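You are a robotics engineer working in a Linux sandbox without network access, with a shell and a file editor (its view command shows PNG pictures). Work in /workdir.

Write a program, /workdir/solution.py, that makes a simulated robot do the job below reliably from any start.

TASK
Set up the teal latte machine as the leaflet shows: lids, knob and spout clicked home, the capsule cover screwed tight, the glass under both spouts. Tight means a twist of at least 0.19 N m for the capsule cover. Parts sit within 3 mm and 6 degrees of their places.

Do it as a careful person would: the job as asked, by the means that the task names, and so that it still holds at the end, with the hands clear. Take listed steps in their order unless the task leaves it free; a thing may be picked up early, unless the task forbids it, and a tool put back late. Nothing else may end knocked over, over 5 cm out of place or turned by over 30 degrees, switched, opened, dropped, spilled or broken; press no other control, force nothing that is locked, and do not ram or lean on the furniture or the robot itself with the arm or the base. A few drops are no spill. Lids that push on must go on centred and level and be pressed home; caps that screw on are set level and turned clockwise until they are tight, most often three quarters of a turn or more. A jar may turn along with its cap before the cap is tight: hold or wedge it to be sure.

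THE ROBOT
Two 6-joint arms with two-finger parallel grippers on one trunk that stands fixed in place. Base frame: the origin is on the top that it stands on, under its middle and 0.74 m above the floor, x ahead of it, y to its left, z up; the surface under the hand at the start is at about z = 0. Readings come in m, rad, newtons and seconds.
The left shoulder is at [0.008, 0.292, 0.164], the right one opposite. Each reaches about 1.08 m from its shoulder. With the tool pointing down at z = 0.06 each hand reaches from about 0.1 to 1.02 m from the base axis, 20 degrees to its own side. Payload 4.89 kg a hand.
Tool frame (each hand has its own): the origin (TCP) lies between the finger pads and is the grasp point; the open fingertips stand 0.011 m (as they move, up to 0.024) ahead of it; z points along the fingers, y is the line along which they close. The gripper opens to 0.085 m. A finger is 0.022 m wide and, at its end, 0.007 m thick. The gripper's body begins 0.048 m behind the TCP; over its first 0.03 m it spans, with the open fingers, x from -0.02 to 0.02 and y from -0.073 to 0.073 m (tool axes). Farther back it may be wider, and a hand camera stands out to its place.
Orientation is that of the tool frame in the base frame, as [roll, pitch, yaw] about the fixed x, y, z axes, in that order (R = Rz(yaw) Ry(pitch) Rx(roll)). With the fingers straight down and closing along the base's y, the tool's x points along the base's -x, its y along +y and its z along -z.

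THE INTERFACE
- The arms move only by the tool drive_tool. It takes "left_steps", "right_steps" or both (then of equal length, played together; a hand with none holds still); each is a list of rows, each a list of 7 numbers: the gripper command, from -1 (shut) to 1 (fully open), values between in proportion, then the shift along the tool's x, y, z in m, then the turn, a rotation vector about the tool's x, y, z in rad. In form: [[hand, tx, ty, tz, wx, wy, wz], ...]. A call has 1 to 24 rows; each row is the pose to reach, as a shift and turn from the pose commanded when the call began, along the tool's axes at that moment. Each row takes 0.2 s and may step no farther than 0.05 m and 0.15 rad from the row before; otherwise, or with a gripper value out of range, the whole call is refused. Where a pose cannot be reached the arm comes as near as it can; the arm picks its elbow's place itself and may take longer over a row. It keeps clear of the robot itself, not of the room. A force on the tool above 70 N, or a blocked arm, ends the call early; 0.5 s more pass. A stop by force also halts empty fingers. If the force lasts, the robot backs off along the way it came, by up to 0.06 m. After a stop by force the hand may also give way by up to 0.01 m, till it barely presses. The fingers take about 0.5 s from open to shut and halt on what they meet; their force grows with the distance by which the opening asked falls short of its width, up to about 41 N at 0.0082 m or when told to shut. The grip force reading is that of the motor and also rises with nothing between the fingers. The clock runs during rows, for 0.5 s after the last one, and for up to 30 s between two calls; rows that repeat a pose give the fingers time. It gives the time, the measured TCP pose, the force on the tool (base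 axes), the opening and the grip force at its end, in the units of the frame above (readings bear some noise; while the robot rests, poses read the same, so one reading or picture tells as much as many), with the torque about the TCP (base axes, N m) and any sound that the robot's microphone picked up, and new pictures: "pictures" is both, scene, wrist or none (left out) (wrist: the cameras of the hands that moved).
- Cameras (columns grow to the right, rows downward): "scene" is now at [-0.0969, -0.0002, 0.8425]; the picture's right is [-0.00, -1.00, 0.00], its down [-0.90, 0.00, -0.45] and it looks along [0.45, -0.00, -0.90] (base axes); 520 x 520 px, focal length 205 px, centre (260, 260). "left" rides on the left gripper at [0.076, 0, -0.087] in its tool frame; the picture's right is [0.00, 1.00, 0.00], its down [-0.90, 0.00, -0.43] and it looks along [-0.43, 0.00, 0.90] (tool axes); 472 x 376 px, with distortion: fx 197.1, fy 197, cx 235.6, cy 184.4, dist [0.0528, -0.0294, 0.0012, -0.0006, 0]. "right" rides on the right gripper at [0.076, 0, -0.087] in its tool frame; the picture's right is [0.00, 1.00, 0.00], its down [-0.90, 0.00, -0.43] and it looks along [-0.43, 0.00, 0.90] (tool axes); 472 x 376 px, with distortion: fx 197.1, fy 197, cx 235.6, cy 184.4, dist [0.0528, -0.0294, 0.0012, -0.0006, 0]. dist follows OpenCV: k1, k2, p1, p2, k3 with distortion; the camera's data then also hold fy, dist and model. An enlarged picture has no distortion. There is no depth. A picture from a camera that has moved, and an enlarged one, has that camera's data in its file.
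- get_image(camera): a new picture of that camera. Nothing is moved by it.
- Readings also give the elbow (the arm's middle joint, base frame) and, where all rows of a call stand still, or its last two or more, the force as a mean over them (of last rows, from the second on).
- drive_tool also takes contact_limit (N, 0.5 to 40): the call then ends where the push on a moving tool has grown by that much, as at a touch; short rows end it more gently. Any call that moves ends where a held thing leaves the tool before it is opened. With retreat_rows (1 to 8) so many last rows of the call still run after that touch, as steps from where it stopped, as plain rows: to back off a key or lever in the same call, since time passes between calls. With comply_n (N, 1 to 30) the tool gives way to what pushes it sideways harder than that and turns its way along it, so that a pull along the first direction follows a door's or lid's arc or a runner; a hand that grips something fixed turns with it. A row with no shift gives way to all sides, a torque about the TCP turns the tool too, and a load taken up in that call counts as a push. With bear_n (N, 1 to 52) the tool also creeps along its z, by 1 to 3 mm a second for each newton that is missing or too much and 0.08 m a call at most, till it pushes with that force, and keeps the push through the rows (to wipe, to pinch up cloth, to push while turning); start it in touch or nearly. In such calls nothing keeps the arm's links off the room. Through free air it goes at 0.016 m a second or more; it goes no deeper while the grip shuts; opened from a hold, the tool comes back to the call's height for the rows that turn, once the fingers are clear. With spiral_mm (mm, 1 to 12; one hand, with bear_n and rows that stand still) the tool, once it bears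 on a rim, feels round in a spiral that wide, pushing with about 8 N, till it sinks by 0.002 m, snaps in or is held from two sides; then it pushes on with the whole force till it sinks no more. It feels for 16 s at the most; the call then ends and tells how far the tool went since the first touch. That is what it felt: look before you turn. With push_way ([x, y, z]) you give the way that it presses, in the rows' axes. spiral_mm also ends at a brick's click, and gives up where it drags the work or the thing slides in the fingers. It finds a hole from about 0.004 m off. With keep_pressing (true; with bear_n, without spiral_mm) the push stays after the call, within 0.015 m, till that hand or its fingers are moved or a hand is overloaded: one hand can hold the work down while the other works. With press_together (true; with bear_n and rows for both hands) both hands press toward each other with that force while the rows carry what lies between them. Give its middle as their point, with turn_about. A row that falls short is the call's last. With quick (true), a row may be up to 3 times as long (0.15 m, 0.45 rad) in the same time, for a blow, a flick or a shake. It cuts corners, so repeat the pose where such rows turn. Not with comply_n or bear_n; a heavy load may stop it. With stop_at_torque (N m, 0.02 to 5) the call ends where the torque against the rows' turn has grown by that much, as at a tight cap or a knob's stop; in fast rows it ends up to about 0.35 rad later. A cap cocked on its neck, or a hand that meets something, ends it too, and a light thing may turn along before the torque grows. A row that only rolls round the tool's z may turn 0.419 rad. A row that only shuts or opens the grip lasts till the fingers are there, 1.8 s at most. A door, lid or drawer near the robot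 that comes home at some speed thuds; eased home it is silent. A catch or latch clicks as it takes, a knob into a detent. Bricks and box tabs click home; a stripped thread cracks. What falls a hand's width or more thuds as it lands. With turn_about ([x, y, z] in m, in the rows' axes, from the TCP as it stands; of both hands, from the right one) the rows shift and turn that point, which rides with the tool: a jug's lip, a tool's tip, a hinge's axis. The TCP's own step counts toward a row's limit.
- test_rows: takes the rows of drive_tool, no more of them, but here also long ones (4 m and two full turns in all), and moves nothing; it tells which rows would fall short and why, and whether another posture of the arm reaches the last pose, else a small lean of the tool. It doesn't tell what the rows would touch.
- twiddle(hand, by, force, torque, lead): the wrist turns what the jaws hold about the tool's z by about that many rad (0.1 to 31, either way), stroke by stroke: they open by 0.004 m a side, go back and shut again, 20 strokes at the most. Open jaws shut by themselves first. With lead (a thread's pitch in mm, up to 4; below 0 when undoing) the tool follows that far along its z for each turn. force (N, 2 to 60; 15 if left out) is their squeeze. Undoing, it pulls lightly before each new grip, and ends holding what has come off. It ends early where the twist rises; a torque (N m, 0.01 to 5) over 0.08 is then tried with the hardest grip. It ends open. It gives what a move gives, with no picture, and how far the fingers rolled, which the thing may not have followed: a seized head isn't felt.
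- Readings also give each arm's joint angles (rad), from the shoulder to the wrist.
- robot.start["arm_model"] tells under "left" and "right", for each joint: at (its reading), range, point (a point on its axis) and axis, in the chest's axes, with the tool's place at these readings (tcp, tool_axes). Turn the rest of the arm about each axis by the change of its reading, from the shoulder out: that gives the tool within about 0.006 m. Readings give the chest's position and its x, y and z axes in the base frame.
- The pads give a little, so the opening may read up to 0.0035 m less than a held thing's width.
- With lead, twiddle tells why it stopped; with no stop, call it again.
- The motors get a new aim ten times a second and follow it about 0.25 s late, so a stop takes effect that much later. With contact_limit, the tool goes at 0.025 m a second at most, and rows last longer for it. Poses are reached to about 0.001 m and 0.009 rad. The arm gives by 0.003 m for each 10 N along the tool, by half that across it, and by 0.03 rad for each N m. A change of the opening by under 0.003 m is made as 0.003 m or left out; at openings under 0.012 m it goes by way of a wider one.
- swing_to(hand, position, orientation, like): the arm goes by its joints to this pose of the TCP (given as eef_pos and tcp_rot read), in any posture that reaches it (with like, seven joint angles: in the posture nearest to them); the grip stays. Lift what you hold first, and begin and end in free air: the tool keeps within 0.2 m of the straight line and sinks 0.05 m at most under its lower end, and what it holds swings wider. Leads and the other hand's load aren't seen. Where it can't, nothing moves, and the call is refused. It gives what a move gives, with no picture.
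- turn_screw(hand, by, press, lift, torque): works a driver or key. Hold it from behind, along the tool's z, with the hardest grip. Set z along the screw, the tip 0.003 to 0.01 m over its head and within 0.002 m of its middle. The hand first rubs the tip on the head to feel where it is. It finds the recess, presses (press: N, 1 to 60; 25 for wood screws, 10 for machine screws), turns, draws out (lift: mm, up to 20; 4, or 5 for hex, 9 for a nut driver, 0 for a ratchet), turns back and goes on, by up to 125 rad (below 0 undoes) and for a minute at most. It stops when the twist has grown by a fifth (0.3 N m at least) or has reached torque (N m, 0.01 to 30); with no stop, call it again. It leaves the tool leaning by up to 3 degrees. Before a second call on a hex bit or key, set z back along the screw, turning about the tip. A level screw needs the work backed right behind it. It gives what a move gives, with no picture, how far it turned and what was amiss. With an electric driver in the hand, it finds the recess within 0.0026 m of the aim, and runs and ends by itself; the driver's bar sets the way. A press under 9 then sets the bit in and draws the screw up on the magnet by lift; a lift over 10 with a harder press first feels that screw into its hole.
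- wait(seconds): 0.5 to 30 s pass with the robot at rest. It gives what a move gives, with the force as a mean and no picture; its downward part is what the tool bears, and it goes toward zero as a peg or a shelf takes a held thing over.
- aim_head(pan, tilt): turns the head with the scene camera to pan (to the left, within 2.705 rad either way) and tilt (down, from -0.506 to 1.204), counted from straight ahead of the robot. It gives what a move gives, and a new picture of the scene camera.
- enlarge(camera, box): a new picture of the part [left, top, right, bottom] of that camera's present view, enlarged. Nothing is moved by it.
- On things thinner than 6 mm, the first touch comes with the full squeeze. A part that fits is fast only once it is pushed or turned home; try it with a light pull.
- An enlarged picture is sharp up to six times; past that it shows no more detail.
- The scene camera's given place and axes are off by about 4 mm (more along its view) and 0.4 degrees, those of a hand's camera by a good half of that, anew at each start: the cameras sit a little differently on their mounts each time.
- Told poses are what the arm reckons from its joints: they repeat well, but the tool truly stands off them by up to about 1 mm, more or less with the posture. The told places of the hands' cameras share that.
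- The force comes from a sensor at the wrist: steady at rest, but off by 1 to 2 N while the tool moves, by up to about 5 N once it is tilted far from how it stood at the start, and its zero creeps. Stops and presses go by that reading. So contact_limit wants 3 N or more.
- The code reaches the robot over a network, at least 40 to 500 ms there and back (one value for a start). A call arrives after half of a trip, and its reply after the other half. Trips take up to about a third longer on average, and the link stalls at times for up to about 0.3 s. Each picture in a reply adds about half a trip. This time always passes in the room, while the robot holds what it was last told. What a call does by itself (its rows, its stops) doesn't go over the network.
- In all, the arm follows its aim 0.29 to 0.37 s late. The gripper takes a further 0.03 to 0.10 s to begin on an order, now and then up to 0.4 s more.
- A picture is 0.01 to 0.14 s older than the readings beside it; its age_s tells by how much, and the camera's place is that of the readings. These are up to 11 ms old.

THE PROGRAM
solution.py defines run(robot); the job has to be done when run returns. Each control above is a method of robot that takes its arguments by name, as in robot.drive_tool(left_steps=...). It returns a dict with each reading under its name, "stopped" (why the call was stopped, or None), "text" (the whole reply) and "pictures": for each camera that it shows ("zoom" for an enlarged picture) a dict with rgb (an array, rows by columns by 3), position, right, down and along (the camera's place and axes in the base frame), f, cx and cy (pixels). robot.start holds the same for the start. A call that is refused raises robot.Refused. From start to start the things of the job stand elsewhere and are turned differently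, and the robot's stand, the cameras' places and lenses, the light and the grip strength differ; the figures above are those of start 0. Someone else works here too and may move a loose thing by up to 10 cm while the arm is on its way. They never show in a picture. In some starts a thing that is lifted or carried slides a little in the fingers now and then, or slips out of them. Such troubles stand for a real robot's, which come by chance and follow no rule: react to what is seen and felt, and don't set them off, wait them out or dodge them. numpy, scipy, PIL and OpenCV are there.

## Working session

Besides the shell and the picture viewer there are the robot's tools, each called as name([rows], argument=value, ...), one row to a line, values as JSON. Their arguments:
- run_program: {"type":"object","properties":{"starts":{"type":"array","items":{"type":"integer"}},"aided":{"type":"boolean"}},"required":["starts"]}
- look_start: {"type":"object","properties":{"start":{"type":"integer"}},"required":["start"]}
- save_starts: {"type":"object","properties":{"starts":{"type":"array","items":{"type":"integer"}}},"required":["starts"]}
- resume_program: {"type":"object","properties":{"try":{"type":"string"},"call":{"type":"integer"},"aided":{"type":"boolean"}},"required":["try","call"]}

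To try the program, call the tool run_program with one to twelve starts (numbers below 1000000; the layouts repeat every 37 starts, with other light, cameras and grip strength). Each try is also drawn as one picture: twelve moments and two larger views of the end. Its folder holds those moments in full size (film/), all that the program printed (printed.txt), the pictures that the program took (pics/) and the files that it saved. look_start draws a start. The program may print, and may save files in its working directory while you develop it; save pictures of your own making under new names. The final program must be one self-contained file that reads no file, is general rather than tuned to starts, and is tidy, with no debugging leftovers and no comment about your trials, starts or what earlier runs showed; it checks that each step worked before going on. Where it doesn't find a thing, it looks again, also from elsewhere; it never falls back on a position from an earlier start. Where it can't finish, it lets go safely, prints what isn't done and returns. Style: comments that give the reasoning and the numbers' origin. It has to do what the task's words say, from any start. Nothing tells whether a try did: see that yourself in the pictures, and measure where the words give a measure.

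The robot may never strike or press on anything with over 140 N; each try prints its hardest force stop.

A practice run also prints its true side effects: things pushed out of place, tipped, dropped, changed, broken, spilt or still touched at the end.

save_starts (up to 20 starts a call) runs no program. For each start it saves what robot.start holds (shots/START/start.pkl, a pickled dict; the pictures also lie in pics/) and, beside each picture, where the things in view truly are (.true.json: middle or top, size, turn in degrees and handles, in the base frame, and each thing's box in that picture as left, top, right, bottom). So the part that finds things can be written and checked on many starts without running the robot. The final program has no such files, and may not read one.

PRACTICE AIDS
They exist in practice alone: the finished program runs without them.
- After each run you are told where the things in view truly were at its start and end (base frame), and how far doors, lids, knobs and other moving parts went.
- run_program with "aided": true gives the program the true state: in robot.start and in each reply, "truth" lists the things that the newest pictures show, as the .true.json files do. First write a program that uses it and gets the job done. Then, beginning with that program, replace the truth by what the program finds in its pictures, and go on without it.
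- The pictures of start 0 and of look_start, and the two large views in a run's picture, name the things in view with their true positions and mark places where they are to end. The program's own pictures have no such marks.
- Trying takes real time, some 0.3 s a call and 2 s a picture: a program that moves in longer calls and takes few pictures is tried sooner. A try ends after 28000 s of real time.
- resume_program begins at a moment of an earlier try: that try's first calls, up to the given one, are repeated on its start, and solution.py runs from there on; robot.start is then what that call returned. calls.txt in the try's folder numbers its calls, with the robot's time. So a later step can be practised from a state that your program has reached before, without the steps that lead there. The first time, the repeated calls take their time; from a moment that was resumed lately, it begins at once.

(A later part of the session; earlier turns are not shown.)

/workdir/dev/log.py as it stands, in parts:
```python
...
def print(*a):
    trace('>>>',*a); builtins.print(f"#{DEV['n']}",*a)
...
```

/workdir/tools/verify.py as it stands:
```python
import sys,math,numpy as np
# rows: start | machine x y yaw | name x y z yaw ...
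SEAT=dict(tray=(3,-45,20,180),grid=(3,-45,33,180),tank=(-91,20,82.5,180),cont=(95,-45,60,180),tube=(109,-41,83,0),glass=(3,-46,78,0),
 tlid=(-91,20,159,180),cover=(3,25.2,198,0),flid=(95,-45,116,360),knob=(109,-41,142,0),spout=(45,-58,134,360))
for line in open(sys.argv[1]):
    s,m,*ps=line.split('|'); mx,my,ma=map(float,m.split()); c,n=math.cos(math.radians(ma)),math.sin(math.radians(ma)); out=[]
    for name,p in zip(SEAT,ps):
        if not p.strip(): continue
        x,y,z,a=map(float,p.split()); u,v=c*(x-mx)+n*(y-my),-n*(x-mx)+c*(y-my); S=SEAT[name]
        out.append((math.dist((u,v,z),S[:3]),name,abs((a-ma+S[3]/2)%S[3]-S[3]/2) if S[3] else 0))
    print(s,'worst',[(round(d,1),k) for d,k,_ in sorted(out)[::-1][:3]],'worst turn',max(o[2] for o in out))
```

run_program(starts=[1184,1187,1190,1193,1196,1199,1203,1205,1208,1211,1214,1217])

```text
start 1184: the program ran to its end; ended at 1563 s after 800 calls; force stops 0; side effects: none; picture: runs/052_start1184/film.png
truly, at the start (base frame, m): teal latte machine middle [0.373, -0.061, 0.092], turned -94.0 degrees; small drip tray middle [0.122, -0.079, 0.012], turned -168.0 degrees; drip grid middle [0.526, 0.214, 0.007], turned 114.0 degrees; tall water tank middle [0.259, 0.342, 0.07], turned -142.0 degrees; short milk container middle [0.468, -0.384, 0.048], turned 72.0 degrees; suction tube middle [0.273, -0.353, 0.069], turned -79.0 degrees; latte glass middle [0.171, 0.129, 0.038], turned -28.0 degrees; water tank lid middle [0.461, 0.332, 0.013], turned -142.0 degrees; capsule cover middle [0.222, 0.027, 0.023], turned -92.0 degrees; frothing lid middle [0.366, -0.378, 0.015], turned 92.0 degrees; froth knob middle [0.251, -0.424, 0.011], turned -26.0 degrees; milk spout middle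 [0.259, -0.282, 0.038], turned -79.0 degrees; leaflet middle [0.624, -0.07, 0.233], turned -90.0 degrees; letter d middle [0.443, -0.546, 0.038], turned -90.0 degrees; letter h middle [0.387, -0.546, 0.038], turned -90.0 degrees; letter e middle [0.443, -0.592, 0.038], turned -90.0 degrees
truly, at the end (base frame, m): teal latte machine middle [0.373, -0.061, 0.092], turned -94.0 degrees; small drip tray middle [0.328, -0.06, 0.02], turned -94.0 degrees; drip grid middle [0.328, -0.06, 0.033], turned -94.0 degrees; tall water tank middle [0.399, 0.028, 0.082], turned -94.0 degrees; short milk container middle [0.322, -0.151, 0.06], turned 86.0 degrees; suction tube middle [0.325, -0.165, 0.083], turned 29.0 degrees; latte glass middle [0.326, -0.059, 0.078], turned 73.0 degrees; water tank lid middle [0.399, 0.028, 0.159], turned -94.0 degrees; capsule cover middle [0.398, -0.065, 0.198], turned 79.0 degrees; frothing lid middle [0.322, -0.151, 0.116], turned -94.0 degrees; froth knob middle [0.325, -0.165, 0.142], turned 13.0 degrees; milk spout middle [0.313, -0.1, 0.134], turned -95.0 degrees; leaflet middle [0.624, -0.07, 0.233], turned -90.0 degrees; drying block middle [0.264, -0.308, 0.018], turned -79.0 degrees; letter d middle [0.443, -0.546, 0.038], turned -90.0 degrees; letter h middle [0.387, -0.546, 0.038], turned -90.0 degrees
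Trouble: the drip tray has slipped out of the fingers.
Trouble: the drip tray has slipped out of the fingers.
Trouble: the drip grid does not show where it was.
Trouble: the right hand was stopped in row 4 (right hand): the force on the tool changed by as much as was asked.
The latte machine is set up.

start 1187: the program ran to its end; ended at 1105 s after 510 calls; force stops 0; side effects: none; picture: runs/052_start1187/film.png
truly, at the start (base frame, m): teal latte machine middle [0.373, 0.084, 0.092], turned -93.0 degrees; small drip tray middle [0.455, 0.301, 0.012], turned -48.0 degrees; drip grid middle [0.201, 0.177, 0.007], turned -137.0 degrees; tall water tank middle [0.545, 0.469, 0.07], turned 26.0 degrees; purple coffee capsule middle [0.085, 0.22, 0.013], turned 44.0 degrees; short milk container middle [0.518, -0.206, 0.048], turned -8.0 degrees; suction tube middle [0.259, -0.203, 0.069], turned -120.0 degrees; latte glass middle [0.378, 0.516, 0.038], turned -31.0 degrees; water tank lid middle [0.365, 0.409, 0.013], turned -94.0 degrees; capsule cover middle [0.313, 0.308, 0.023], turned 151.0 degrees; frothing lid middle [0.386, -0.233, 0.015], turned 95.0 degrees; froth knob middle [0.402, -0.15, 0.011], turned -21.0 degrees; milk spout middle [0.295, -0.141, 0.038], turned -120.0 degrees; leaflet middle [0.624, 0.08, 0.233], turned -90.0 degrees; drying block middle [0.282, -0.163, 0.018], turned -120.0 degrees; letter d middle [0.443, -0.396, 0.038], turned -90.0 degrees
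truly, at the end (base frame, m): teal latte machine middle [0.373, 0.084, 0.092], turned -93.0 degrees; small drip tray middle [0.328, 0.084, 0.02], turned -93.0 degrees; drip grid middle [0.327, 0.084, 0.033], turned -93.0 degrees; tall water tank middle [0.398, 0.173, 0.082], turned -93.0 degrees; short milk container middle [0.323, -0.008, 0.06], turned 87.0 degrees; suction tube middle [0.327, -0.022, 0.083], turned -93.0 degrees; latte glass middle [0.326, 0.084, 0.078], turned 166.0 degrees; water tank lid middle [0.398, 0.173, 0.159], turned 86.0 degrees; capsule cover middle [0.398, 0.08, 0.198], turned -43.0 degrees; frothing lid middle [0.323, -0.008, 0.116], turned -93.0 degrees; froth knob middle [0.327, -0.022, 0.142], turned 2.0 degrees; milk spout middle [0.313, 0.043, 0.134], turned -94.0 degrees; leaflet middle [0.624, 0.08, 0.233], turned -90.0 degrees; letter d middle [0.443, -0.396, 0.038], turned -90.0 degrees; letter h middle [0.387, -0.396, 0.038], turned -90.0 degrees; letter e middle [0.443, -0.442, 0.038], turned -90.0 degrees
The latte machine is set up.

start 1190: the program ran to its end; ended at 1007 s after 576 calls; force stops 0; side effects: none; picture: runs/052_start1190/film.png
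truly, at the start (base frame, m): teal latte machine middle [0.395, 0.083, 0.092], turned -90.0 degrees; small drip tray middle [0.231, 0.304, 0.012], turned 171.0 degrees; drip grid middle [0.216, 0.191, 0.007], turned -106.0 degrees; tall water tank middle [0.4, 0.317, 0.07], turned 168.0 degrees; purple coffee capsule middle [0.206, -0.183, 0.013], turned 61.0 degrees; short milk container middle [0.438, -0.155, 0.048], turned 18.0 degrees; suction tube middle [0.308, -0.223, 0.069], turned -81.0 degrees; latte glass middle [0.239, 0.1, 0.038], turned 100.0 degrees; water tank lid middle [0.476, 0.439, 0.013], turned 4.0 degrees; capsule cover middle [0.154, 0.083, 0.023], turned 56.0 degrees; frothing lid middle [0.156, -0.03, 0.015], turned 43.0 degrees; froth knob middle [0.376, -0.26, 0.011], turned 161.0 degrees; milk spout middle [0.297, -0.151, 0.038], turned -81.0 degrees; leaflet middle [0.624, 0.08, 0.233], turned -90.0 degrees; letter d middle [0.443, -0.396, 0.038], turned -90.0 degrees; letter h middle [0.387, -0.396, 0.038], turned -90.0 degrees
truly, at the end (base frame, m): teal latte machine middle [0.394, 0.083, 0.092], turned -90.0 degrees; small drip tray middle [0.349, 0.081, 0.02], turned 89.0 degrees; drip grid middle [0.348, 0.081, 0.033], turned -90.0 degrees; tall water tank middle [0.415, 0.174, 0.082], turned 89.0 degrees; short milk container middle [0.349, -0.011, 0.06], turned 90.0 degrees; suction tube middle [0.353, -0.024, 0.083], turned -45.0 degrees; latte glass middle [0.347, 0.081, 0.078], turned 157.0 degrees; water tank lid middle [0.415, 0.174, 0.159], turned -91.0 degrees; capsule cover middle [0.419, 0.08, 0.198], turned -105.0 degrees; frothing lid middle [0.349, -0.011, 0.116], turned -90.0 degrees; froth knob middle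 [0.353, -0.025, 0.142], turned -139.0 degrees; milk spout middle [0.337, 0.04, 0.134], turned -91.0 degrees; leaflet middle [0.624, 0.08, 0.233], turned -90.0 degrees; letter d middle [0.443, -0.396, 0.038], turned -90.0 degrees; letter h middle [0.387, -0.396, 0.038], turned -90.0 degrees; letter e middle [0.443, -0.442, 0.038], turned -90.0 degrees
Trouble: the glass does not show where it was.
The latte machine is set up.

start 1193: the program ran to its end; ended at 1012 s after 575 calls; force stops 0; side effects: none; picture: runs/052_start1193/film.png
truly, at the start (base frame, m): teal latte machine middle [0.421, -0.066, 0.092], turned -90.0 degrees; small drip tray middle [0.142, 0.161, 0.012], turned -168.0 degrees; drip grid middle [0.252, -0.001, 0.007], turned -113.0 degrees; tall water tank middle [0.398, 0.177, 0.07], turned -93.0 degrees; purple coffee capsule middle [0.259, -0.126, 0.013], turned 157.0 degrees; short milk container middle [0.49, -0.362, 0.048], turned -57.0 degrees; suction tube middle [0.24, -0.307, 0.069], turned -106.0 degrees; latte glass middle [0.308, 0.164, 0.038], turned -48.0 degrees; water tank lid middle [0.533, 0.257, 0.013], turned 139.0 degrees; capsule cover middle [0.12, -0.108, 0.023], turned 82.0 degrees; frothing lid middle [0.355, -0.293, 0.015], turned 88.0 degrees; froth knob middle [0.141, -0.011, 0.011], turned -64.0 degrees; milk spout middle [0.26, -0.237, 0.038], turned -106.0 degrees; leaflet middle [0.624, -0.07, 0.233], turned -90.0 degrees; letter d middle [0.443, -0.546, 0.038], turned -90.0 degrees; letter h middle [0.387, -0.546, 0.038], turned -90.0 degrees
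truly, at the end (base frame, m): teal latte machine middle [0.421, -0.066, 0.092], turned -90.0 degrees; small drip tray middle [0.376, -0.069, 0.02], turned 90.0 degrees; drip grid middle [0.376, -0.069, 0.033], turned -90.0 degrees; tall water tank middle [0.44, 0.024, 0.082], turned -90.0 degrees; short milk container middle [0.376, -0.162, 0.06], turned -90.0 degrees; suction tube middle [0.38, -0.176, 0.083], turned -8.0 degrees; latte glass middle [0.374, -0.069, 0.078], turned 72.0 degrees; water tank lid middle [0.44, 0.024, 0.159], turned 90.0 degrees; capsule cover middle [0.446, -0.069, 0.198], turned -142.0 degrees; frothing lid middle [0.376, -0.162, 0.116], turned -90.0 degrees; froth knob middle [0.38, -0.176, 0.142], turned 176.0 degrees; milk spout middle [0.363, -0.111, 0.134], turned -90.0 degrees; drying block middle [0.253, -0.262, 0.018], turned -106.0 degrees; letter h middle [0.387, -0.546, 0.038], turned -90.0 degrees; leaflet middle [0.624, -0.07, 0.233], turned -90.0 degrees
Trouble: the drip grid has come out of the tray.
The latte machine is set up.

start 1196: the program ran to its end; ended at 931 s after 561 calls; force stops 0; side effects: none; picture: runs/052_start1196/film.png
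truly, at the start (base frame, m): teal latte machine middle [0.364, 0.098, 0.092], turned -94.0 degrees; small drip tray middle [0.205, 0.28, 0.012], turned 133.0 degrees; drip grid middle [0.095, 0.196, 0.007], turned 11.0 degrees; tall water tank middle [0.51, 0.35, 0.07], turned -50.0 degrees; purple coffee capsule middle [0.101, -0.014, 0.013], turned 117.0 degrees; short milk container middle [0.416, -0.278, 0.048], turned -163.0 degrees; suction tube middle [0.239, -0.206, 0.069], turned -87.0 degrees; water tank lid middle [0.464, 0.521, 0.013], turned 110.0 degrees; capsule cover middle [0.204, -0.003, 0.023], turned -41.0 degrees; frothing lid middle [0.106, -0.168, 0.015], turned -143.0 degrees; froth knob middle [0.305, -0.135, 0.011], turned 90.0 degrees; milk spout middle [0.236, -0.134, 0.038], turned -87.0 degrees; leaflet middle [0.579, 0.072, 0.233], turned -89.0 degrees; letter d middle [0.393, -0.396, 0.038], turned -90.0 degrees; letter h middle [0.337, -0.396, 0.038], turned -90.0 degrees; letter e middle [0.393, -0.442, 0.038], turned -90.0 degrees
truly, at the end (base frame, m): teal latte machine middle [0.364, 0.097, 0.092], turned -94.0 degrees; small drip tray middle [0.319, 0.098, 0.02], turned 86.0 degrees; drip grid middle [0.32, 0.098, 0.033], turned -94.0 degrees; tall water tank middle [0.392, 0.187, 0.082], turned -94.0 degrees; short milk container middle [0.313, 0.007, 0.06], turned 86.0 degrees; suction tube middle [0.316, -0.007, 0.083], turned -64.0 degrees; latte glass middle [0.319, 0.098, 0.078], turned -28.0 degrees; water tank lid middle [0.392, 0.187, 0.159], turned -94.0 degrees; capsule cover middle [0.389, 0.093, 0.198], turned 152.0 degrees; frothing lid middle [0.313, 0.007, 0.116], turned -94.0 degrees; froth knob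 middle [0.316, -0.008, 0.142], turned 120.0 degrees; milk spout middle [0.304, 0.058, 0.134], turned -94.0 degrees; leaflet middle [0.579, 0.072, 0.233], turned -89.0 degrees; letter d middle [0.393, -0.396, 0.038], turned -90.0 degrees; letter h middle [0.337, -0.396, 0.038], turned -90.0 degrees; letter e middle [0.393, -0.442, 0.038], turned -90.0 degrees
The latte machine is set up.

start 1199: the program ran to its end; ended at 962 s after 540 calls; force stops 0; side effects: none; picture: runs/052_start1199/film.png
truly, at the start (base frame, m): teal latte machine middle [0.351, 0.128, 0.092], turned -91.0 degrees; small drip tray middle [0.175, 0.289, 0.012], turned 59.0 degrees; drip grid middle [0.148, 0.047, 0.007], turned 108.0 degrees; tall water tank middle [0.398, 0.338, 0.07], turned 90.0 degrees; purple coffee capsule middle [0.138, -0.082, 0.013], turned -166.0 degrees; short milk container middle [0.196, -0.239, 0.048], turned -26.0 degrees; suction tube middle [0.307, -0.165, 0.069], turned -118.0 degrees; latte glass middle [0.21, 0.405, 0.038], turned -20.0 degrees; water tank lid middle [0.455, 0.445, 0.013], turned -9.0 degrees; capsule cover middle [0.141, 0.194, 0.023], turned 79.0 degrees; frothing lid middle [0.517, -0.217, 0.015], turned -68.0 degrees; froth knob middle [0.244, -0.053, 0.011], turned -94.0 degrees; milk spout middle [0.341, -0.102, 0.038], turned -118.0 degrees; leaflet middle [0.574, 0.085, 0.233], turned -88.0 degrees; drying block middle [0.329, -0.124, 0.018], turned -118.0 degrees
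truly, at the end (base frame, m): teal latte machine middle [0.351, 0.128, 0.092], turned -91.0 degrees; small drip tray middle [0.306, 0.125, 0.02], turned -91.0 degrees; drip grid middle [0.305, 0.126, 0.033], turned -91.0 degrees; tall water tank middle [0.372, 0.219, 0.082], turned -91.0 degrees; short milk container middle [0.304, 0.034, 0.06], turned -91.0 degrees; suction tube middle [0.308, 0.02, 0.083], turned -111.0 degrees; latte glass middle [0.304, 0.125, 0.078], turned 163.0 degrees; water tank lid middle [0.372, 0.219, 0.159], turned -91.0 degrees; capsule cover middle [0.376, 0.125, 0.198], turned -117.0 degrees; frothing lid middle [0.304, 0.034, 0.116], turned -91.0 degrees; froth knob middle [0.308, 0.02, 0.142], turned -64.0 degrees; milk spout middle [0.293, 0.084, 0.134], turned -94.0 degrees; leaflet middle [0.574, 0.085, 0.233], turned -88.0 degrees; letter d middle [0.393, -0.396, 0.038], turned -90.0 degrees; letter h middle [0.337, -0.396, 0.038], turned -90.0 degrees; letter e middle [0.393, -0.442, 0.038], turned -90.0 degrees
The latte machine is set up.

start 1203: the program ran to its end; ended at 1099 s after 619 calls; force stops 0; side effects: none; picture: runs/052_start1203/film.png
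truly, at the start (base frame, m): teal latte machine middle [0.409, -0.057, 0.092], turned -85.0 degrees; small drip tray middle [0.343, 0.171, 0.012], turned 127.0 degrees; drip grid middle [0.144, 0.274, 0.007], turned 79.0 degrees; tall water tank middle [0.167, 0.012, 0.07], turned -170.0 degrees; purple coffee capsule middle [0.451, -0.253, 0.013], turned -128.0 degrees; short milk container middle [0.097, -0.112, 0.048], turned 89.0 degrees; suction tube middle [0.315, -0.335, 0.069], turned -102.0 degrees; latte glass middle [0.291, 0.316, 0.038], turned 87.0 degrees; water tank lid middle [0.459, 0.301, 0.013], turned -113.0 degrees; capsule cover middle [0.162, 0.138, 0.023], turned 6.0 degrees; frothing lid middle [0.377, -0.434, 0.015], turned 151.0 degrees; milk spout middle [0.33, -0.264, 0.038], turned -102.0 degrees; leaflet middle [0.632, -0.062, 0.233], turned -90.0 degrees; letter d middle [0.443, -0.546, 0.038], turned -90.0 degrees; letter e middle [0.443, -0.592, 0.038], turned -90.0 degrees; letter h middle [0.387, -0.546, 0.038], turned -90.0 degrees
truly, at the end (base frame, m): teal latte machine middle [0.409, -0.057, 0.092], turned -85.0 degrees; small drip tray middle [0.365, -0.064, 0.02], turned -85.0 degrees; drip grid middle [0.365, -0.064, 0.033], turned -85.0 degrees; tall water tank middle [0.423, 0.035, 0.082], turned -85.0 degrees; purple coffee capsule middle [0.434, -0.057, 0.188], turned -63.0 degrees; short milk container middle [0.373, -0.155, 0.06], turned -86.0 degrees; suction tube middle [0.378, -0.168, 0.083], turned -41.0 degrees; latte glass middle [0.364, -0.063, 0.078], turned -109.0 degrees; water tank lid middle [0.423, 0.035, 0.159], turned 94.0 degrees; capsule cover middle [0.435, -0.058, 0.198], turned 142.0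 degrees; frothing lid middle [0.373, -0.155, 0.116], turned -86.0 degrees; froth knob middle [0.378, -0.169, 0.142], turned -18.0 degrees; milk spout middle [0.356, -0.106, 0.134], turned -84.0 degrees; drying block middle [0.325, -0.289, 0.018], turned -102.0 degrees; leaflet middle [0.632, -0.062, 0.233], turned -90.0 degrees; letter h middle [0.387, -0.546, 0.038], turned -90.0 degrees
The latte machine is set up.

start 1205: the program ran to its end; ended at 1142 s after 680 calls; force stops 0; side effects: none; picture: runs/052_start1205/film.png
truly, at the start (base frame, m): teal latte machine middle [0.329, -0.014, 0.092], turned -87.0 degrees; small drip tray middle [0.109, 0.124, 0.012], turned 149.0 degrees; drip grid middle [0.238, 0.256, 0.007], turned -147.0 degrees; tall water tank middle [0.474, 0.252, 0.07], turned -45.0 degrees; purple coffee capsule middle [0.178, 0.021, 0.013], turned 110.0 degrees; short milk container middle [0.394, -0.318, 0.048], turned -19.0 degrees; suction tube middle [0.26, -0.344, 0.069], turned -122.0 degrees; latte glass middle [0.254, 0.416, 0.038], turned -78.0 degrees; water tank lid middle [0.407, 0.391, 0.013], turned 90.0 degrees; capsule cover middle [0.135, -0.075, 0.023], turned -154.0 degrees; frothing lid middle [0.084, -0.252, 0.015], turned -173.0 degrees; froth knob middle [0.105, 0.012, 0.011], turned 68.0 degrees; milk spout middle [0.298, -0.283, 0.038], turned -122.0 degrees; leaflet middle [0.574, -0.02, 0.233], turned -90.0 degrees; letter d middle [0.393, -0.496, 0.038], turned -90.0 degrees; letter h middle [0.337, -0.496, 0.038], turned -90.0 degrees
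truly, at the end (base frame, m): teal latte machine middle [0.329, -0.014, 0.092], turned -87.0 degrees; small drip tray middle [0.284, -0.02, 0.02], turned -87.0 degrees; drip grid middle [0.284, -0.02, 0.033], turned 93.0 degrees; tall water tank middle [0.345, 0.077, 0.082], turned -87.0 degrees; short milk container middle [0.289, -0.11, 0.06], turned -87.0 degrees; suction tube middle [0.294, -0.124, 0.083], turned -11.0 degrees; latte glass middle [0.282, -0.019, 0.078], turned 102.0 degrees; water tank lid middle [0.345, 0.077, 0.159], turned -87.0 degrees; capsule cover middle [0.354, -0.015, 0.198], turned -7.0 degrees; frothing lid middle [0.289, -0.11, 0.116], turned -87.0 degrees; froth knob middle [0.294, -0.124, 0.142], turned 101.0 degrees; milk spout middle [0.274, -0.061, 0.134], turned -87.0 degrees; leaflet middle [0.574, -0.02, 0.233], turned -90.0 degrees; drying block middle [0.284, -0.305, 0.018], turned -122.0 degrees; letter d middle [0.393, -0.496, 0.038], turned -90.0 degrees; letter h middle [0.337, -0.496, 0.038], turned -90.0 degrees
Trouble: the capsule cover does not show where it was.
The latte machine is set up.

start 1208: the program ran to its end; ended at 958 s after 638 calls; force stops 0; side effects: none; picture: runs/052_start1208/film.png
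truly, at the start (base frame, m): teal latte machine middle [0.408, -0.068, 0.092], turned -88.0 degrees; small drip tray middle [0.515, 0.286, 0.012], turned -86.0 degrees; drip grid middle [0.204, -0.214, 0.007], turned -7.0 degrees; tall water tank middle [0.19, -0.088, 0.07], turned 153.0 degrees; purple coffee capsule middle [0.116, -0.257, 0.013], turned 165.0 degrees; short milk container middle [0.51, -0.464, 0.048], turned 26.0 degrees; suction tube middle [0.335, -0.371, 0.069], turned -112.0 degrees; latte glass middle [0.171, 0.197, 0.038], turned 149.0 degrees; water tank lid middle [0.402, 0.164, 0.013], turned -180.0 degrees; capsule cover middle [0.209, 0.101, 0.023], turned 90.0 degrees; frothing lid middle [0.278, -0.487, 0.015], turned -38.0 degrees; froth knob middle [0.213, -0.009, 0.011], turned -172.0 degrees; milk spout middle [0.361, -0.304, 0.038], turned -112.0 degrees; letter d middle [0.443, -0.546, 0.038], turned -90.0 degrees; letter e middle [0.443, -0.592, 0.038], turned -90.0 degrees; letter h middle [0.387, -0.546, 0.038], turned -90.0 degrees
truly, at the end (base frame, m): teal latte machine middle [0.408, -0.068, 0.092], turned -88.0 degrees; small drip tray middle [0.361, -0.073, 0.02], turned 93.0 degrees; drip grid middle [0.361, -0.073, 0.033], turned 93.0 degrees; tall water tank middle [0.424, 0.023, 0.082], turned 92.0 degrees; purple coffee capsule middle [0.434, -0.069, 0.188], turned 139.0 degrees; short milk container middle [0.367, -0.164, 0.06], turned 92.0 degrees; suction tube middle [0.371, -0.178, 0.083], turned -40.0 degrees; latte glass middle [0.36, -0.073, 0.078], turned -29.0 degrees; water tank lid middle [0.424, 0.023, 0.159], turned 93.0 degrees; capsule cover middle [0.433, -0.07, 0.198], turned -141.0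 degrees; frothing lid middle [0.367, -0.164, 0.116], turned -88.0 degrees; froth knob middle [0.371, -0.178, 0.142], turned 160.0 degrees; milk spout middle [0.352, -0.114, 0.134], turned -88.0 degrees; leaflet middle [0.622, -0.07, 0.233], turned -91.0 degrees; drying block middle [0.352, -0.328, 0.018], turned -112.0 degrees; letter d middle [0.443, -0.546, 0.038], turned -90.0 degrees
Trouble: the right hand was stopped in row 3 (right hand): the force on the tool changed by as much as was asked.
Trouble: the right hand was stopped in row 9 (right hand): the force on the tool changed by as much as was asked.
The latte machine is set up.

start 1211: the program ran to its end; ended at 1120 s after 545 calls; force stops 0; side effects: none; picture: runs/052_start1211/film.png
truly, at the start (base frame, m): teal latte machine middle [0.381, 0.029, 0.092], turned -90.0 degrees; small drip tray middle [0.403, 0.42, 0.012], turned -26.0 degrees; drip grid middle [0.205, 0.167, 0.007], turned 6.0 degrees; tall water tank middle [0.252, 0.388, 0.07], turned -180.0 degrees; purple coffee capsule middle [0.229, 0.074, 0.013], turned 121.0 degrees; short milk container middle [0.196, -0.308, 0.048], turned -179.0 degrees; suction tube middle [0.292, -0.246, 0.069], turned -83.0 degrees; latte glass middle [0.436, 0.259, 0.038], turned -39.0 degrees; water tank lid middle [0.253, 0.269, 0.013], turned -20.0 degrees; capsule cover middle [0.144, 0.047, 0.023], turned -94.0 degrees; frothing lid middle [0.343, -0.326, 0.015], turned 172.0 degrees; froth knob middle [0.22, -0.089, 0.011], turned 39.0 degrees; milk spout middle [0.284, -0.174, 0.038], turned -83.0 degrees; leaflet middle [0.624, 0.03, 0.233], turned -90.0 degrees; letter d middle [0.443, -0.446, 0.038],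 turned -90.0 degrees; drying block middle [0.287, -0.199, 0.018], turned -83.0 degrees
truly, at the end (base frame, m): teal latte machine middle [0.381, 0.029, 0.092], turned -90.0 degrees; small drip tray middle [0.335, 0.026, 0.02], turned -91.0 degrees; drip grid middle [0.335, 0.026, 0.033], turned -91.0 degrees; tall water tank middle [0.401, 0.121, 0.082], turned -90.0 degrees; short milk container middle [0.336, -0.065, 0.06], turned 90.0 degrees; latte glass middle [0.334, 0.026, 0.078], turned 37.0 degrees; water tank lid middle [0.401, 0.121, 0.159], turned 90.0 degrees; capsule cover middle [0.406, 0.026, 0.198], turned -75.0 degrees; frothing lid middle [0.336, -0.065, 0.116], turned -90.0 degrees; froth knob middle [0.34, -0.079, 0.142], turned 23.0 degrees; milk spout middle [0.324, -0.015, 0.134], turned -91.0 degrees; drying block middle [0.287, -0.199, 0.018], turned -83.0 degrees; leaflet middle [0.624, 0.03, 0.233], turned -90.0 degrees; letter h middle [0.387, -0.446, 0.038], turned -90.0 degrees; letter d middle [0.443, -0.446, 0.038], turned -90.0 degrees; letter i middle [0.387, -0.492, 0.038], turned -90.0 degrees
The latte machine is set up.

start 1214: the program ran to its end; ended at 1032 s after 578 calls; force stops 0; side effects: none; picture: runs/052_start1214/film.png
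truly, at the start (base frame, m): teal latte machine middle [0.411, 0.05, 0.092], turned -87.0 degrees; small drip tray middle [0.37, 0.441, 0.012], turned -171.0 degrees; drip grid middle [0.324, 0.294, 0.007], turned -4.0 degrees; tall water tank middle [0.452, 0.259, 0.07], turned -88.0 degrees; purple coffee capsule middle [0.231, -0.337, 0.013], turned -38.0 degrees; short milk container middle [0.361, -0.252, 0.048], turned 176.0 degrees; suction tube middle [0.272, -0.227, 0.069], turned -88.0 degrees; latte glass middle [0.088, 0.265, 0.038], turned -157.0 degrees; water tank lid middle [0.561, 0.335, 0.013], turned 149.0 degrees; capsule cover middle [0.245, 0.099, 0.023], turned 33.0 degrees; frothing lid middle [0.492, -0.338, 0.015], turned -131.0 degrees; froth knob middle [0.177, -0.018, 0.011], turned 152.0 degrees; milk spout middle [0.27, -0.154, 0.038], turned -88.0 degrees; leaflet middle [0.624, 0.03, 0.233], turned -90.0 degrees; letter d middle [0.443, -0.446, 0.038], turned -90.0 degrees; letter e middle [0.443, -0.492, 0.038], turned -90.0 degrees
truly, at the end (base frame, m): teal latte machine middle [0.411, 0.05, 0.092], turned -87.0 degrees; small drip tray middle [0.366, 0.044, 0.02], turned 93.0 degrees; drip grid middle [0.365, 0.044, 0.033], turned -87.0 degrees; tall water tank middle [0.427, 0.142, 0.082], turned -87.0 degrees; short milk container middle [0.371, -0.048, 0.06], turned 93.0 degrees; suction tube middle [0.375, -0.062, 0.083], turned -55.0 degrees; latte glass middle [0.365, 0.044, 0.078], turned 71.0 degrees; water tank lid middle [0.427, 0.142, 0.159], turned 93.0 degrees; capsule cover middle [0.436, 0.048, 0.198], turned -140.0 degrees; frothing lid middle [0.371, -0.048, 0.116], turned -87.0 degrees; froth knob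 middle [0.376, -0.062, 0.142], turned 125.0 degrees; milk spout middle [0.355, 0.001, 0.134], turned -87.0 degrees; leaflet middle [0.624, 0.03, 0.233], turned -90.0 degrees; letter d middle [0.443, -0.446, 0.038], turned -90.0 degrees; letter h middle [0.387, -0.446, 0.038], turned -90.0 degrees; letter e middle [0.443, -0.492, 0.038], turned -90.0 degrees
Trouble: the frothing lid has slipped out of the fingers.
The latte machine is set up.

start 1217: the program ran to its end; ended at 1021 s after 554 calls; force stops 0; side effects: none; picture: runs/052_start1217/film.png
truly, at the start (base frame, m): teal latte machine middle [0.34, -0.016, 0.092], turned -90.0 degrees; small drip tray middle [0.317, 0.217, 0.012], turned -19.0 degrees; drip grid middle [0.198, 0.05, 0.007], turned -12.0 degrees; tall water tank middle [0.57, 0.25, 0.07], turned -13.0 degrees; purple coffee capsule middle [0.124, 0.157, 0.013], turned 176.0 degrees; short milk container middle [0.398, -0.22, 0.048], turned 20.0 degrees; suction tube middle [0.201, -0.202, 0.069], turned -94.0 degrees; latte glass middle [0.416, 0.265, 0.038], turned -34.0 degrees; water tank lid middle [0.293, 0.331, 0.013], turned -64.0 degrees; capsule cover middle [0.054, -0.118, 0.023], turned 81.0 degrees; frothing lid middle [0.178, -0.291, 0.015], turned -40.0 degrees; froth knob middle [0.279, -0.239, 0.011], turned 82.0 degrees; milk spout middle [0.207, -0.13, 0.038], turned -94.0 degrees; leaflet middle [0.578, -0.019, 0.233], turned -91.0 degrees; letter d middle [0.393, -0.496, 0.038], turned -90.0 degrees; letter h middle [0.337, -0.496, 0.038], turned -90.0 degrees
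truly, at the end (base frame, m): teal latte machine middle [0.34, -0.016, 0.092], turned -90.0 degrees; small drip tray middle [0.295, -0.019, 0.02], turned -90.0 degrees; drip grid middle [0.295, -0.019, 0.033], turned -90.0 degrees; tall water tank middle [0.36, 0.076, 0.082], turned -89.0 degrees; short milk container middle [0.296, -0.111, 0.06], turned 90.0 degrees; suction tube middle [0.3, -0.125, 0.083], turned -75.0 degrees; latte glass middle [0.293, -0.018, 0.078], turned -94.0 degrees; water tank lid middle [0.36, 0.076, 0.159], turned -90.0 degrees; capsule cover middle [0.365, -0.018, 0.198], turned 84.0 degrees; frothing lid middle [0.296, -0.111, 0.116], turned -90.0 degrees; froth knob middle [0.3, -0.125, 0.142], turned 98.0 degrees; milk spout middle [0.283, -0.061, 0.134], turned -89.0 degrees; leaflet middle [0.578, -0.019, 0.233], turned -91.0 degrees; letter d middle [0.393, -0.496, 0.038], turned -90.0 degrees; letter h middle [0.337, -0.496, 0.038], turned -90.0 degrees; letter e middle [0.393, -0.542, 0.038], turned -90.0 degrees
The latte machine is set up.
```

```bash
cd /workdir && cp solution.py data/solution_052.py && rm -rf data/src_052 && cp -r src data/src_052 && cat > data/ends_052.txt <<'E'
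1184|373 -61 -94|328 -60 20 -94|328 -60 33 -94|399 28 82 -94|322 -151 60 86|325 -165 83 0|326 -59 78 0|399 28 159 -94|398 -65 198 0|322 -151 116 -94|325 -165 142 0|313 -100 134 -95
1187|373 84 -93|328 84 20 -93|327 84 33 -93|398 173 82 -93|323 -8 60 87|327 -22 83 0|326 84 78 0|398 173 159 86|398 80 198 0|323 -8 116 -93|327 -22 142 0|313 43 134 -94
1190|394 83 -90|349 81 20 89|348 81 33 -90|415 174 82 89|349 -11 60 90|353 -24 83 0|347 81 78 0|415 174 159 -91|419 80 198 0|349 -11 116 -90|353 -25 142 0|337 40 134 -91
1193|421 -66 -90|376 -69 20 90|376 -69 33 -90|440 24 82 -90|376 -162 60 -90|380 -176 83 0|374 -69 78 0|440 24 159 90|446 -69 198 0|376 -162 116 -90|380 -176 142 0|363 -111 134 -90
1196|364 97 -94|319 98 20 86|320 98 33 -94|392 187 82 -94|313 7 60 86|316 -7 83 0|319 98 78 0|392 187 159 -94|389 93 198 0|313 7 116 -94|316 -8 142 0|304 58 134 -94
1199|351 128 -91|306 125 20 -91|305 126 33 -91|372 219 82 -91|304 34 60 -91|308 20 83 0|304 125 78 0|372 219 159 -91|376 125 198 0|304 34 116 -91|308 20 142 0|293 84 134 -94
1203|409 -57 -85|365 -64 20 -85|365 -64 33 -85|423 35 82 -85|373 -155 60 -86|378 -168 83 0|364 -63 78 0|423 35 159 94|435 -58 198 0|373 -155 116 -86|378 -169 142 0|356 -106 134 -84
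1205|329 -14 -87|284 -20 20 -87|284 -20 33 93|345 77 82 -87|289 -110 60 -87|294 -124 83 0|282 -19 78 0|345 77 159 -87|354 -15 198 0|289 -110 116 -87|294 -124 142 0|274 -61 134 -87
1208|408 -68 -88|361 -73 20 93|361 -73 33 93|424 23 82 92|367 -164 60 92|371 -178 83 0|360 -73 78 0|424 23 159 93|433 -70 198 0|367 -164 116 -88|371 -178 142 0|352 -114 134 -88
1211|381 29 -90|335 26 20 -91|335 26 33 -91|401 121 82 -90|336 -65 60 90||334 26 78 0|401 121 159 90|406 26 198 0|336 -65 116 -90|340 -79 142 0|324 -15 134 -91
1214|411 50 -87|366 44 20 93|365 44 33 -87|427 142 82 -87|371 -48 60 93|375 -62 83 0|365 44 78 0|427 142 159 93|436 48 198 0|371 -48 116 -87|376 -62 142 0|355 1 134 -87
1217|340 -16 -90|295 -19 20 -90|295 -19 33 -90|360 76 82 -89|296 -111 60 90|300 -125 83 0|293 -18 78 0|360 76 159 -90|365 -18 198 0|296 -111 116 -90|300 -125 142 0|283 -61 134 -89
E
python3 tools/verify.py data/ends_052.txt; ls runs/052_start1184; for d in runs/052_*; do echo $d $(grep -ci click $d/calls.txt) ; done; tail -3 runs/052_start1184/printed.txt; grep -n -i "twiddle" runs/052_start1184/calls.txt | head
```

```text
1184 worst [(2.1, 'spout'), (2.0, 'glass'), (1.9, 'tube')] worst turn 1.0
1187 worst [(1.1, 'grid'), (1.1, 'glass'), (1.0, 'tank')] worst turn 1.0
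1190 worst [(2.2, 'spout'), (2.0, 'tube'), (1.4, 'grid')] worst turn 1.0
1193 worst [(1.5, 'tank'), (1.4, 'tlid'), (1.0, 'tube')] worst turn 0.0
1196 worst [(2.1, 'spout'), (1.9, 'tube'), (1.9, 'tank')] worst turn 0.0
1199 worst [(1.2, 'glass'), (1.0, 'grid'), (0.9, 'tank')] worst turn 3.0
1203 worst [(2.1, 'tank'), (2.0, 'tlid'), (1.2, 'spout')] worst turn 1.0
1205 worst [(1.3, 'tank'), (1.3, 'glass'), (1.2, 'flid')] worst turn 0.0
1208 worst [(2.2, 'tray'), (2.2, 'grid'), (2.2, 'glass')] worst turn 1.0
1211 worst [(1.4, 'spout'), (1.1, 'tank'), (1.0, 'tray')] worst turn 1.0
1214 worst [(1.4, 'grid'), (1.3, 'tube'), (1.1, 'spout')] worst turn 0.0
1217 worst [(1.4, 'glass'), (1.1, 'tank'), (1.0, 'cover')] worst turn 1.0
calls.txt
film
film.png
pics
printed.txt
solution.py
runs/052_start1184 0
runs/052_start1187 0
runs/052_start1190 0
runs/052_start1193 0
runs/052_start1196 0
runs/052_start1199 0
runs/052_start1203 0
runs/052_start1205 0
runs/052_start1208 0
runs/052_start1211 0
runs/052_start1214 0
runs/052_start1217 0
Trouble: the drip grid does not show where it was.
Trouble: the right hand was stopped in row 4 (right hand): the force on the tool changed by as much as was asked.
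The latte machine is set up.
542:542 1023.9 s twiddle
543:543 1049.2 s twiddle
```

View /workdir/runs/052_start1184/film.png

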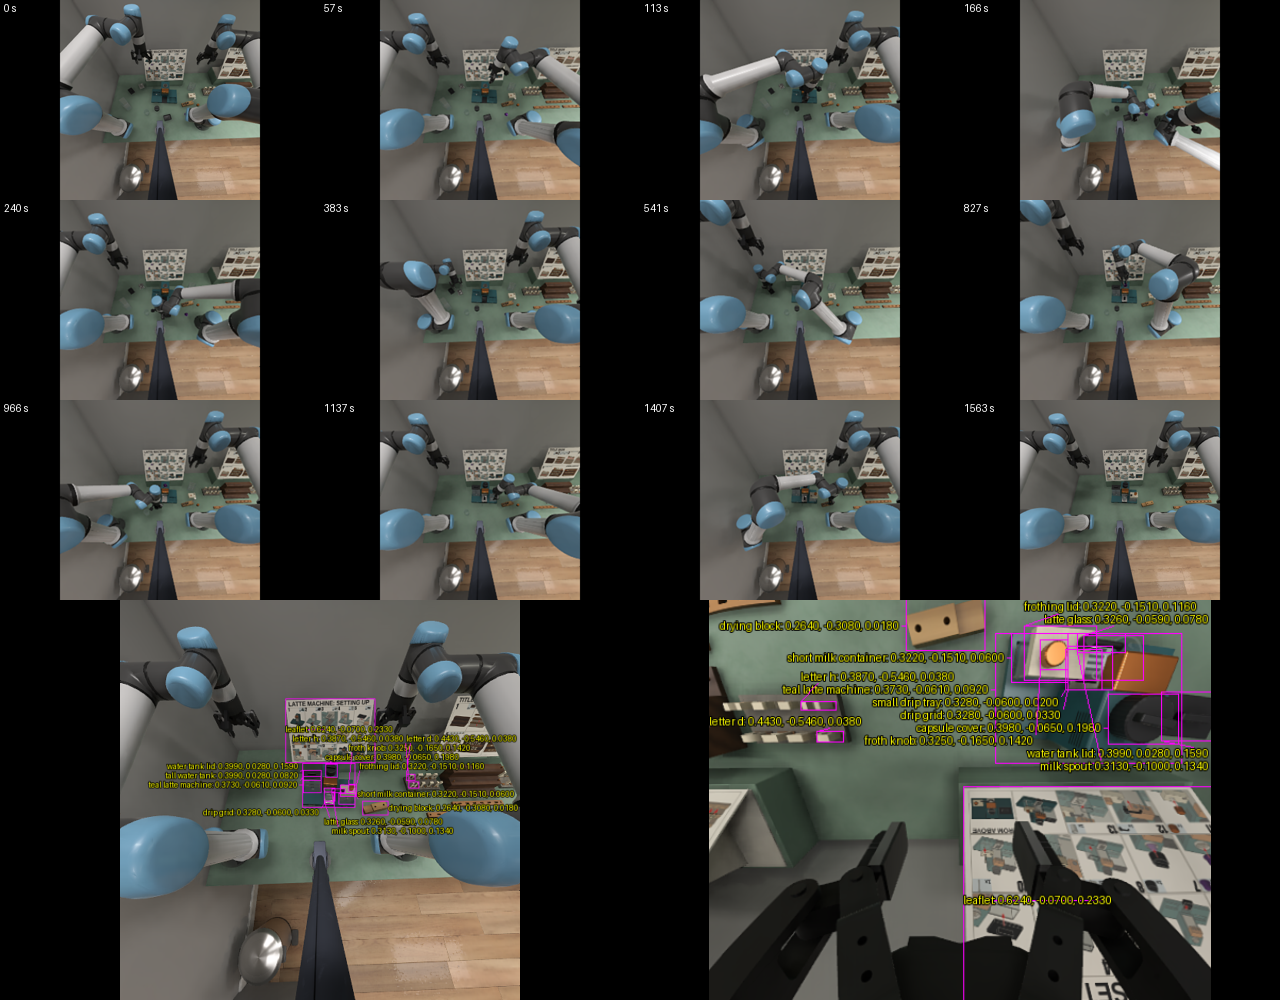

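View /workdir/runs/052_start1208/film.png

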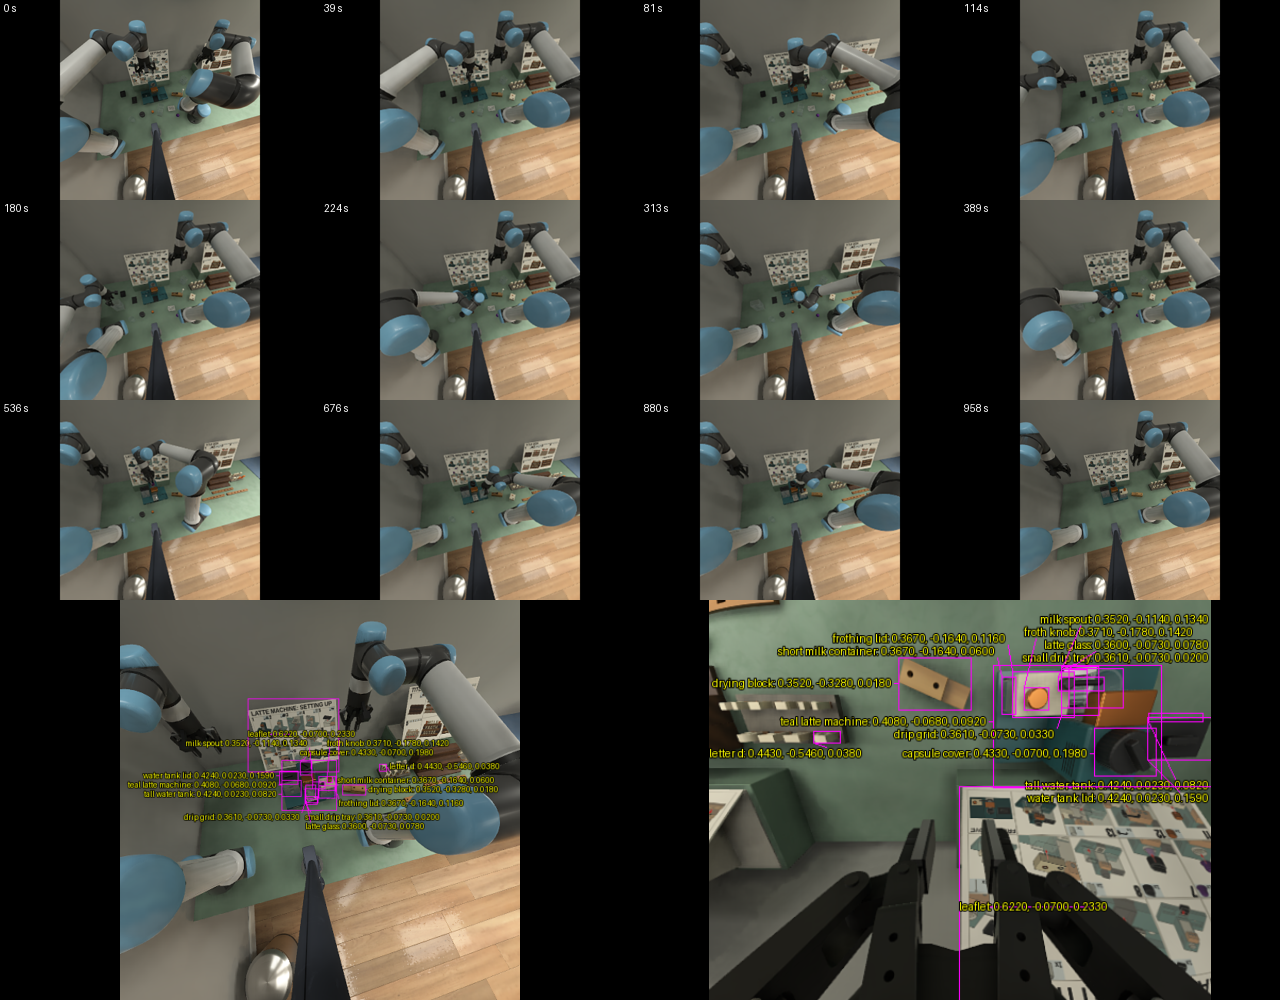

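```bash
cd /workdir && cat runs/052_start1208/printed.txt; head -5 runs/052_start1208/calls.txt; grep -n -i "stop" runs/052_start1208/calls.txt | head -40; ls runs/052_start1208/pics | wc -l; ls runs/052_start1208/pics | head -20; ls shots | tr '\n' ' '; python3 - <<'E'
import glob,json
for d in glob.glob('/workdir/shots/*'):
    try: n=int(d.split('/')[-1])
    except: continue
    if n%37 in (24,33):
        for f in glob.glob(d+'/**/*.true.json',recursive=True):
            j=json.load(open(f))
            L=j if isinstance(j,list) else j.get('things',j)
            for t in L:
                if 'leaflet' in str(t)[:60]: print(n,f.split('/')[-1],str(t)[:200])
E
```

```text
Trouble: the right hand was stopped in row 3 (right hand): the force on the tool changed by as much as was asked.
Trouble: the right hand was stopped in row 9 (right hand): the force on the tool changed by as much as was asked.
The latte machine is set up.
1 0.1 s enlarge
2 9.0 s enlarge
3 9.1 s enlarge
4 9.2 s enlarge
5 9.3 s enlarge
646
000_left.json
000_left.png
000_right.json
000_right.png
000_scene.json
000_scene.png
001_zoom.json
001_zoom.png
002_zoom.json
002_zoom.png
004_zoom.json
004_zoom.png
005_zoom.json
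005_zoom.png
006_zoom.json
006_zoom.png
007_zoom.json
007_zoom.png
008_zoom.json
008_zoom.png
0 1 10 11 2 24 25 26 27 28 29 3 30 31 32 33 34 35 36 4 5 6 7 8 9 33 000_scene.true.json {'name': 'leaflet', 'centre': [0.578, -0.019, 0.233], 'size': [0.42, 0.193, 0.265], 'yaw': -91.0, 'tilt': 0, 'foot_top_z': [0.1, 0.365], 'box': [208, 105, 336, 198]}
33 000_right.true.json {'name': 'leaflet', 'centre': [0.578, -0.019, 0.233], 'size': [0.42, 0.193, 0.265], 'yaw': -91.0, 'tilt': 0, 'foot_top_z': [0.1, 0.365], 'box': [345, 16, 509, 171]}
33 000_left.true.json {'name': 'leaflet', 'centre': [0.578, -0.019, 0.233], 'size': [0.42, 0.193, 0.265], 'yaw': -91.0, 'tilt': 0, 'foot_top_z': [0.1, 0.365], 'box': [-39, 147, 296, 361]}
24 000_scene.true.json {'name': 'leaflet', 'centre': [0.622, -0.07, 0.233], 'size': [0.42, 0.193, 0.265], 'yaw': -91.0, 'tilt': 0, 'foot_top_z': [0.1, 0.365], 'box': [180, 138, 304, 237]}
24 000_right.true.json {'name': 'leaflet', 'centre': [0.622, -0.07, 0.233], 'size': [0.42, 0.193, 0.265], 'yaw': -91.0, 'tilt': 0, 'foot_top_z': [0.1, 0.365], 'box': [323, 149, 508, 354]}
24 000_left.true.json {'name': 'leaflet', 'centre': [0.622, -0.07, 0.233], 'size': [0.42, 0.193, 0.265], 'yaw': -91.0, 'tilt': 0, 'foot_top_z': [0.1, 0.365], 'box': [-39, 175, 414, 403]}
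```

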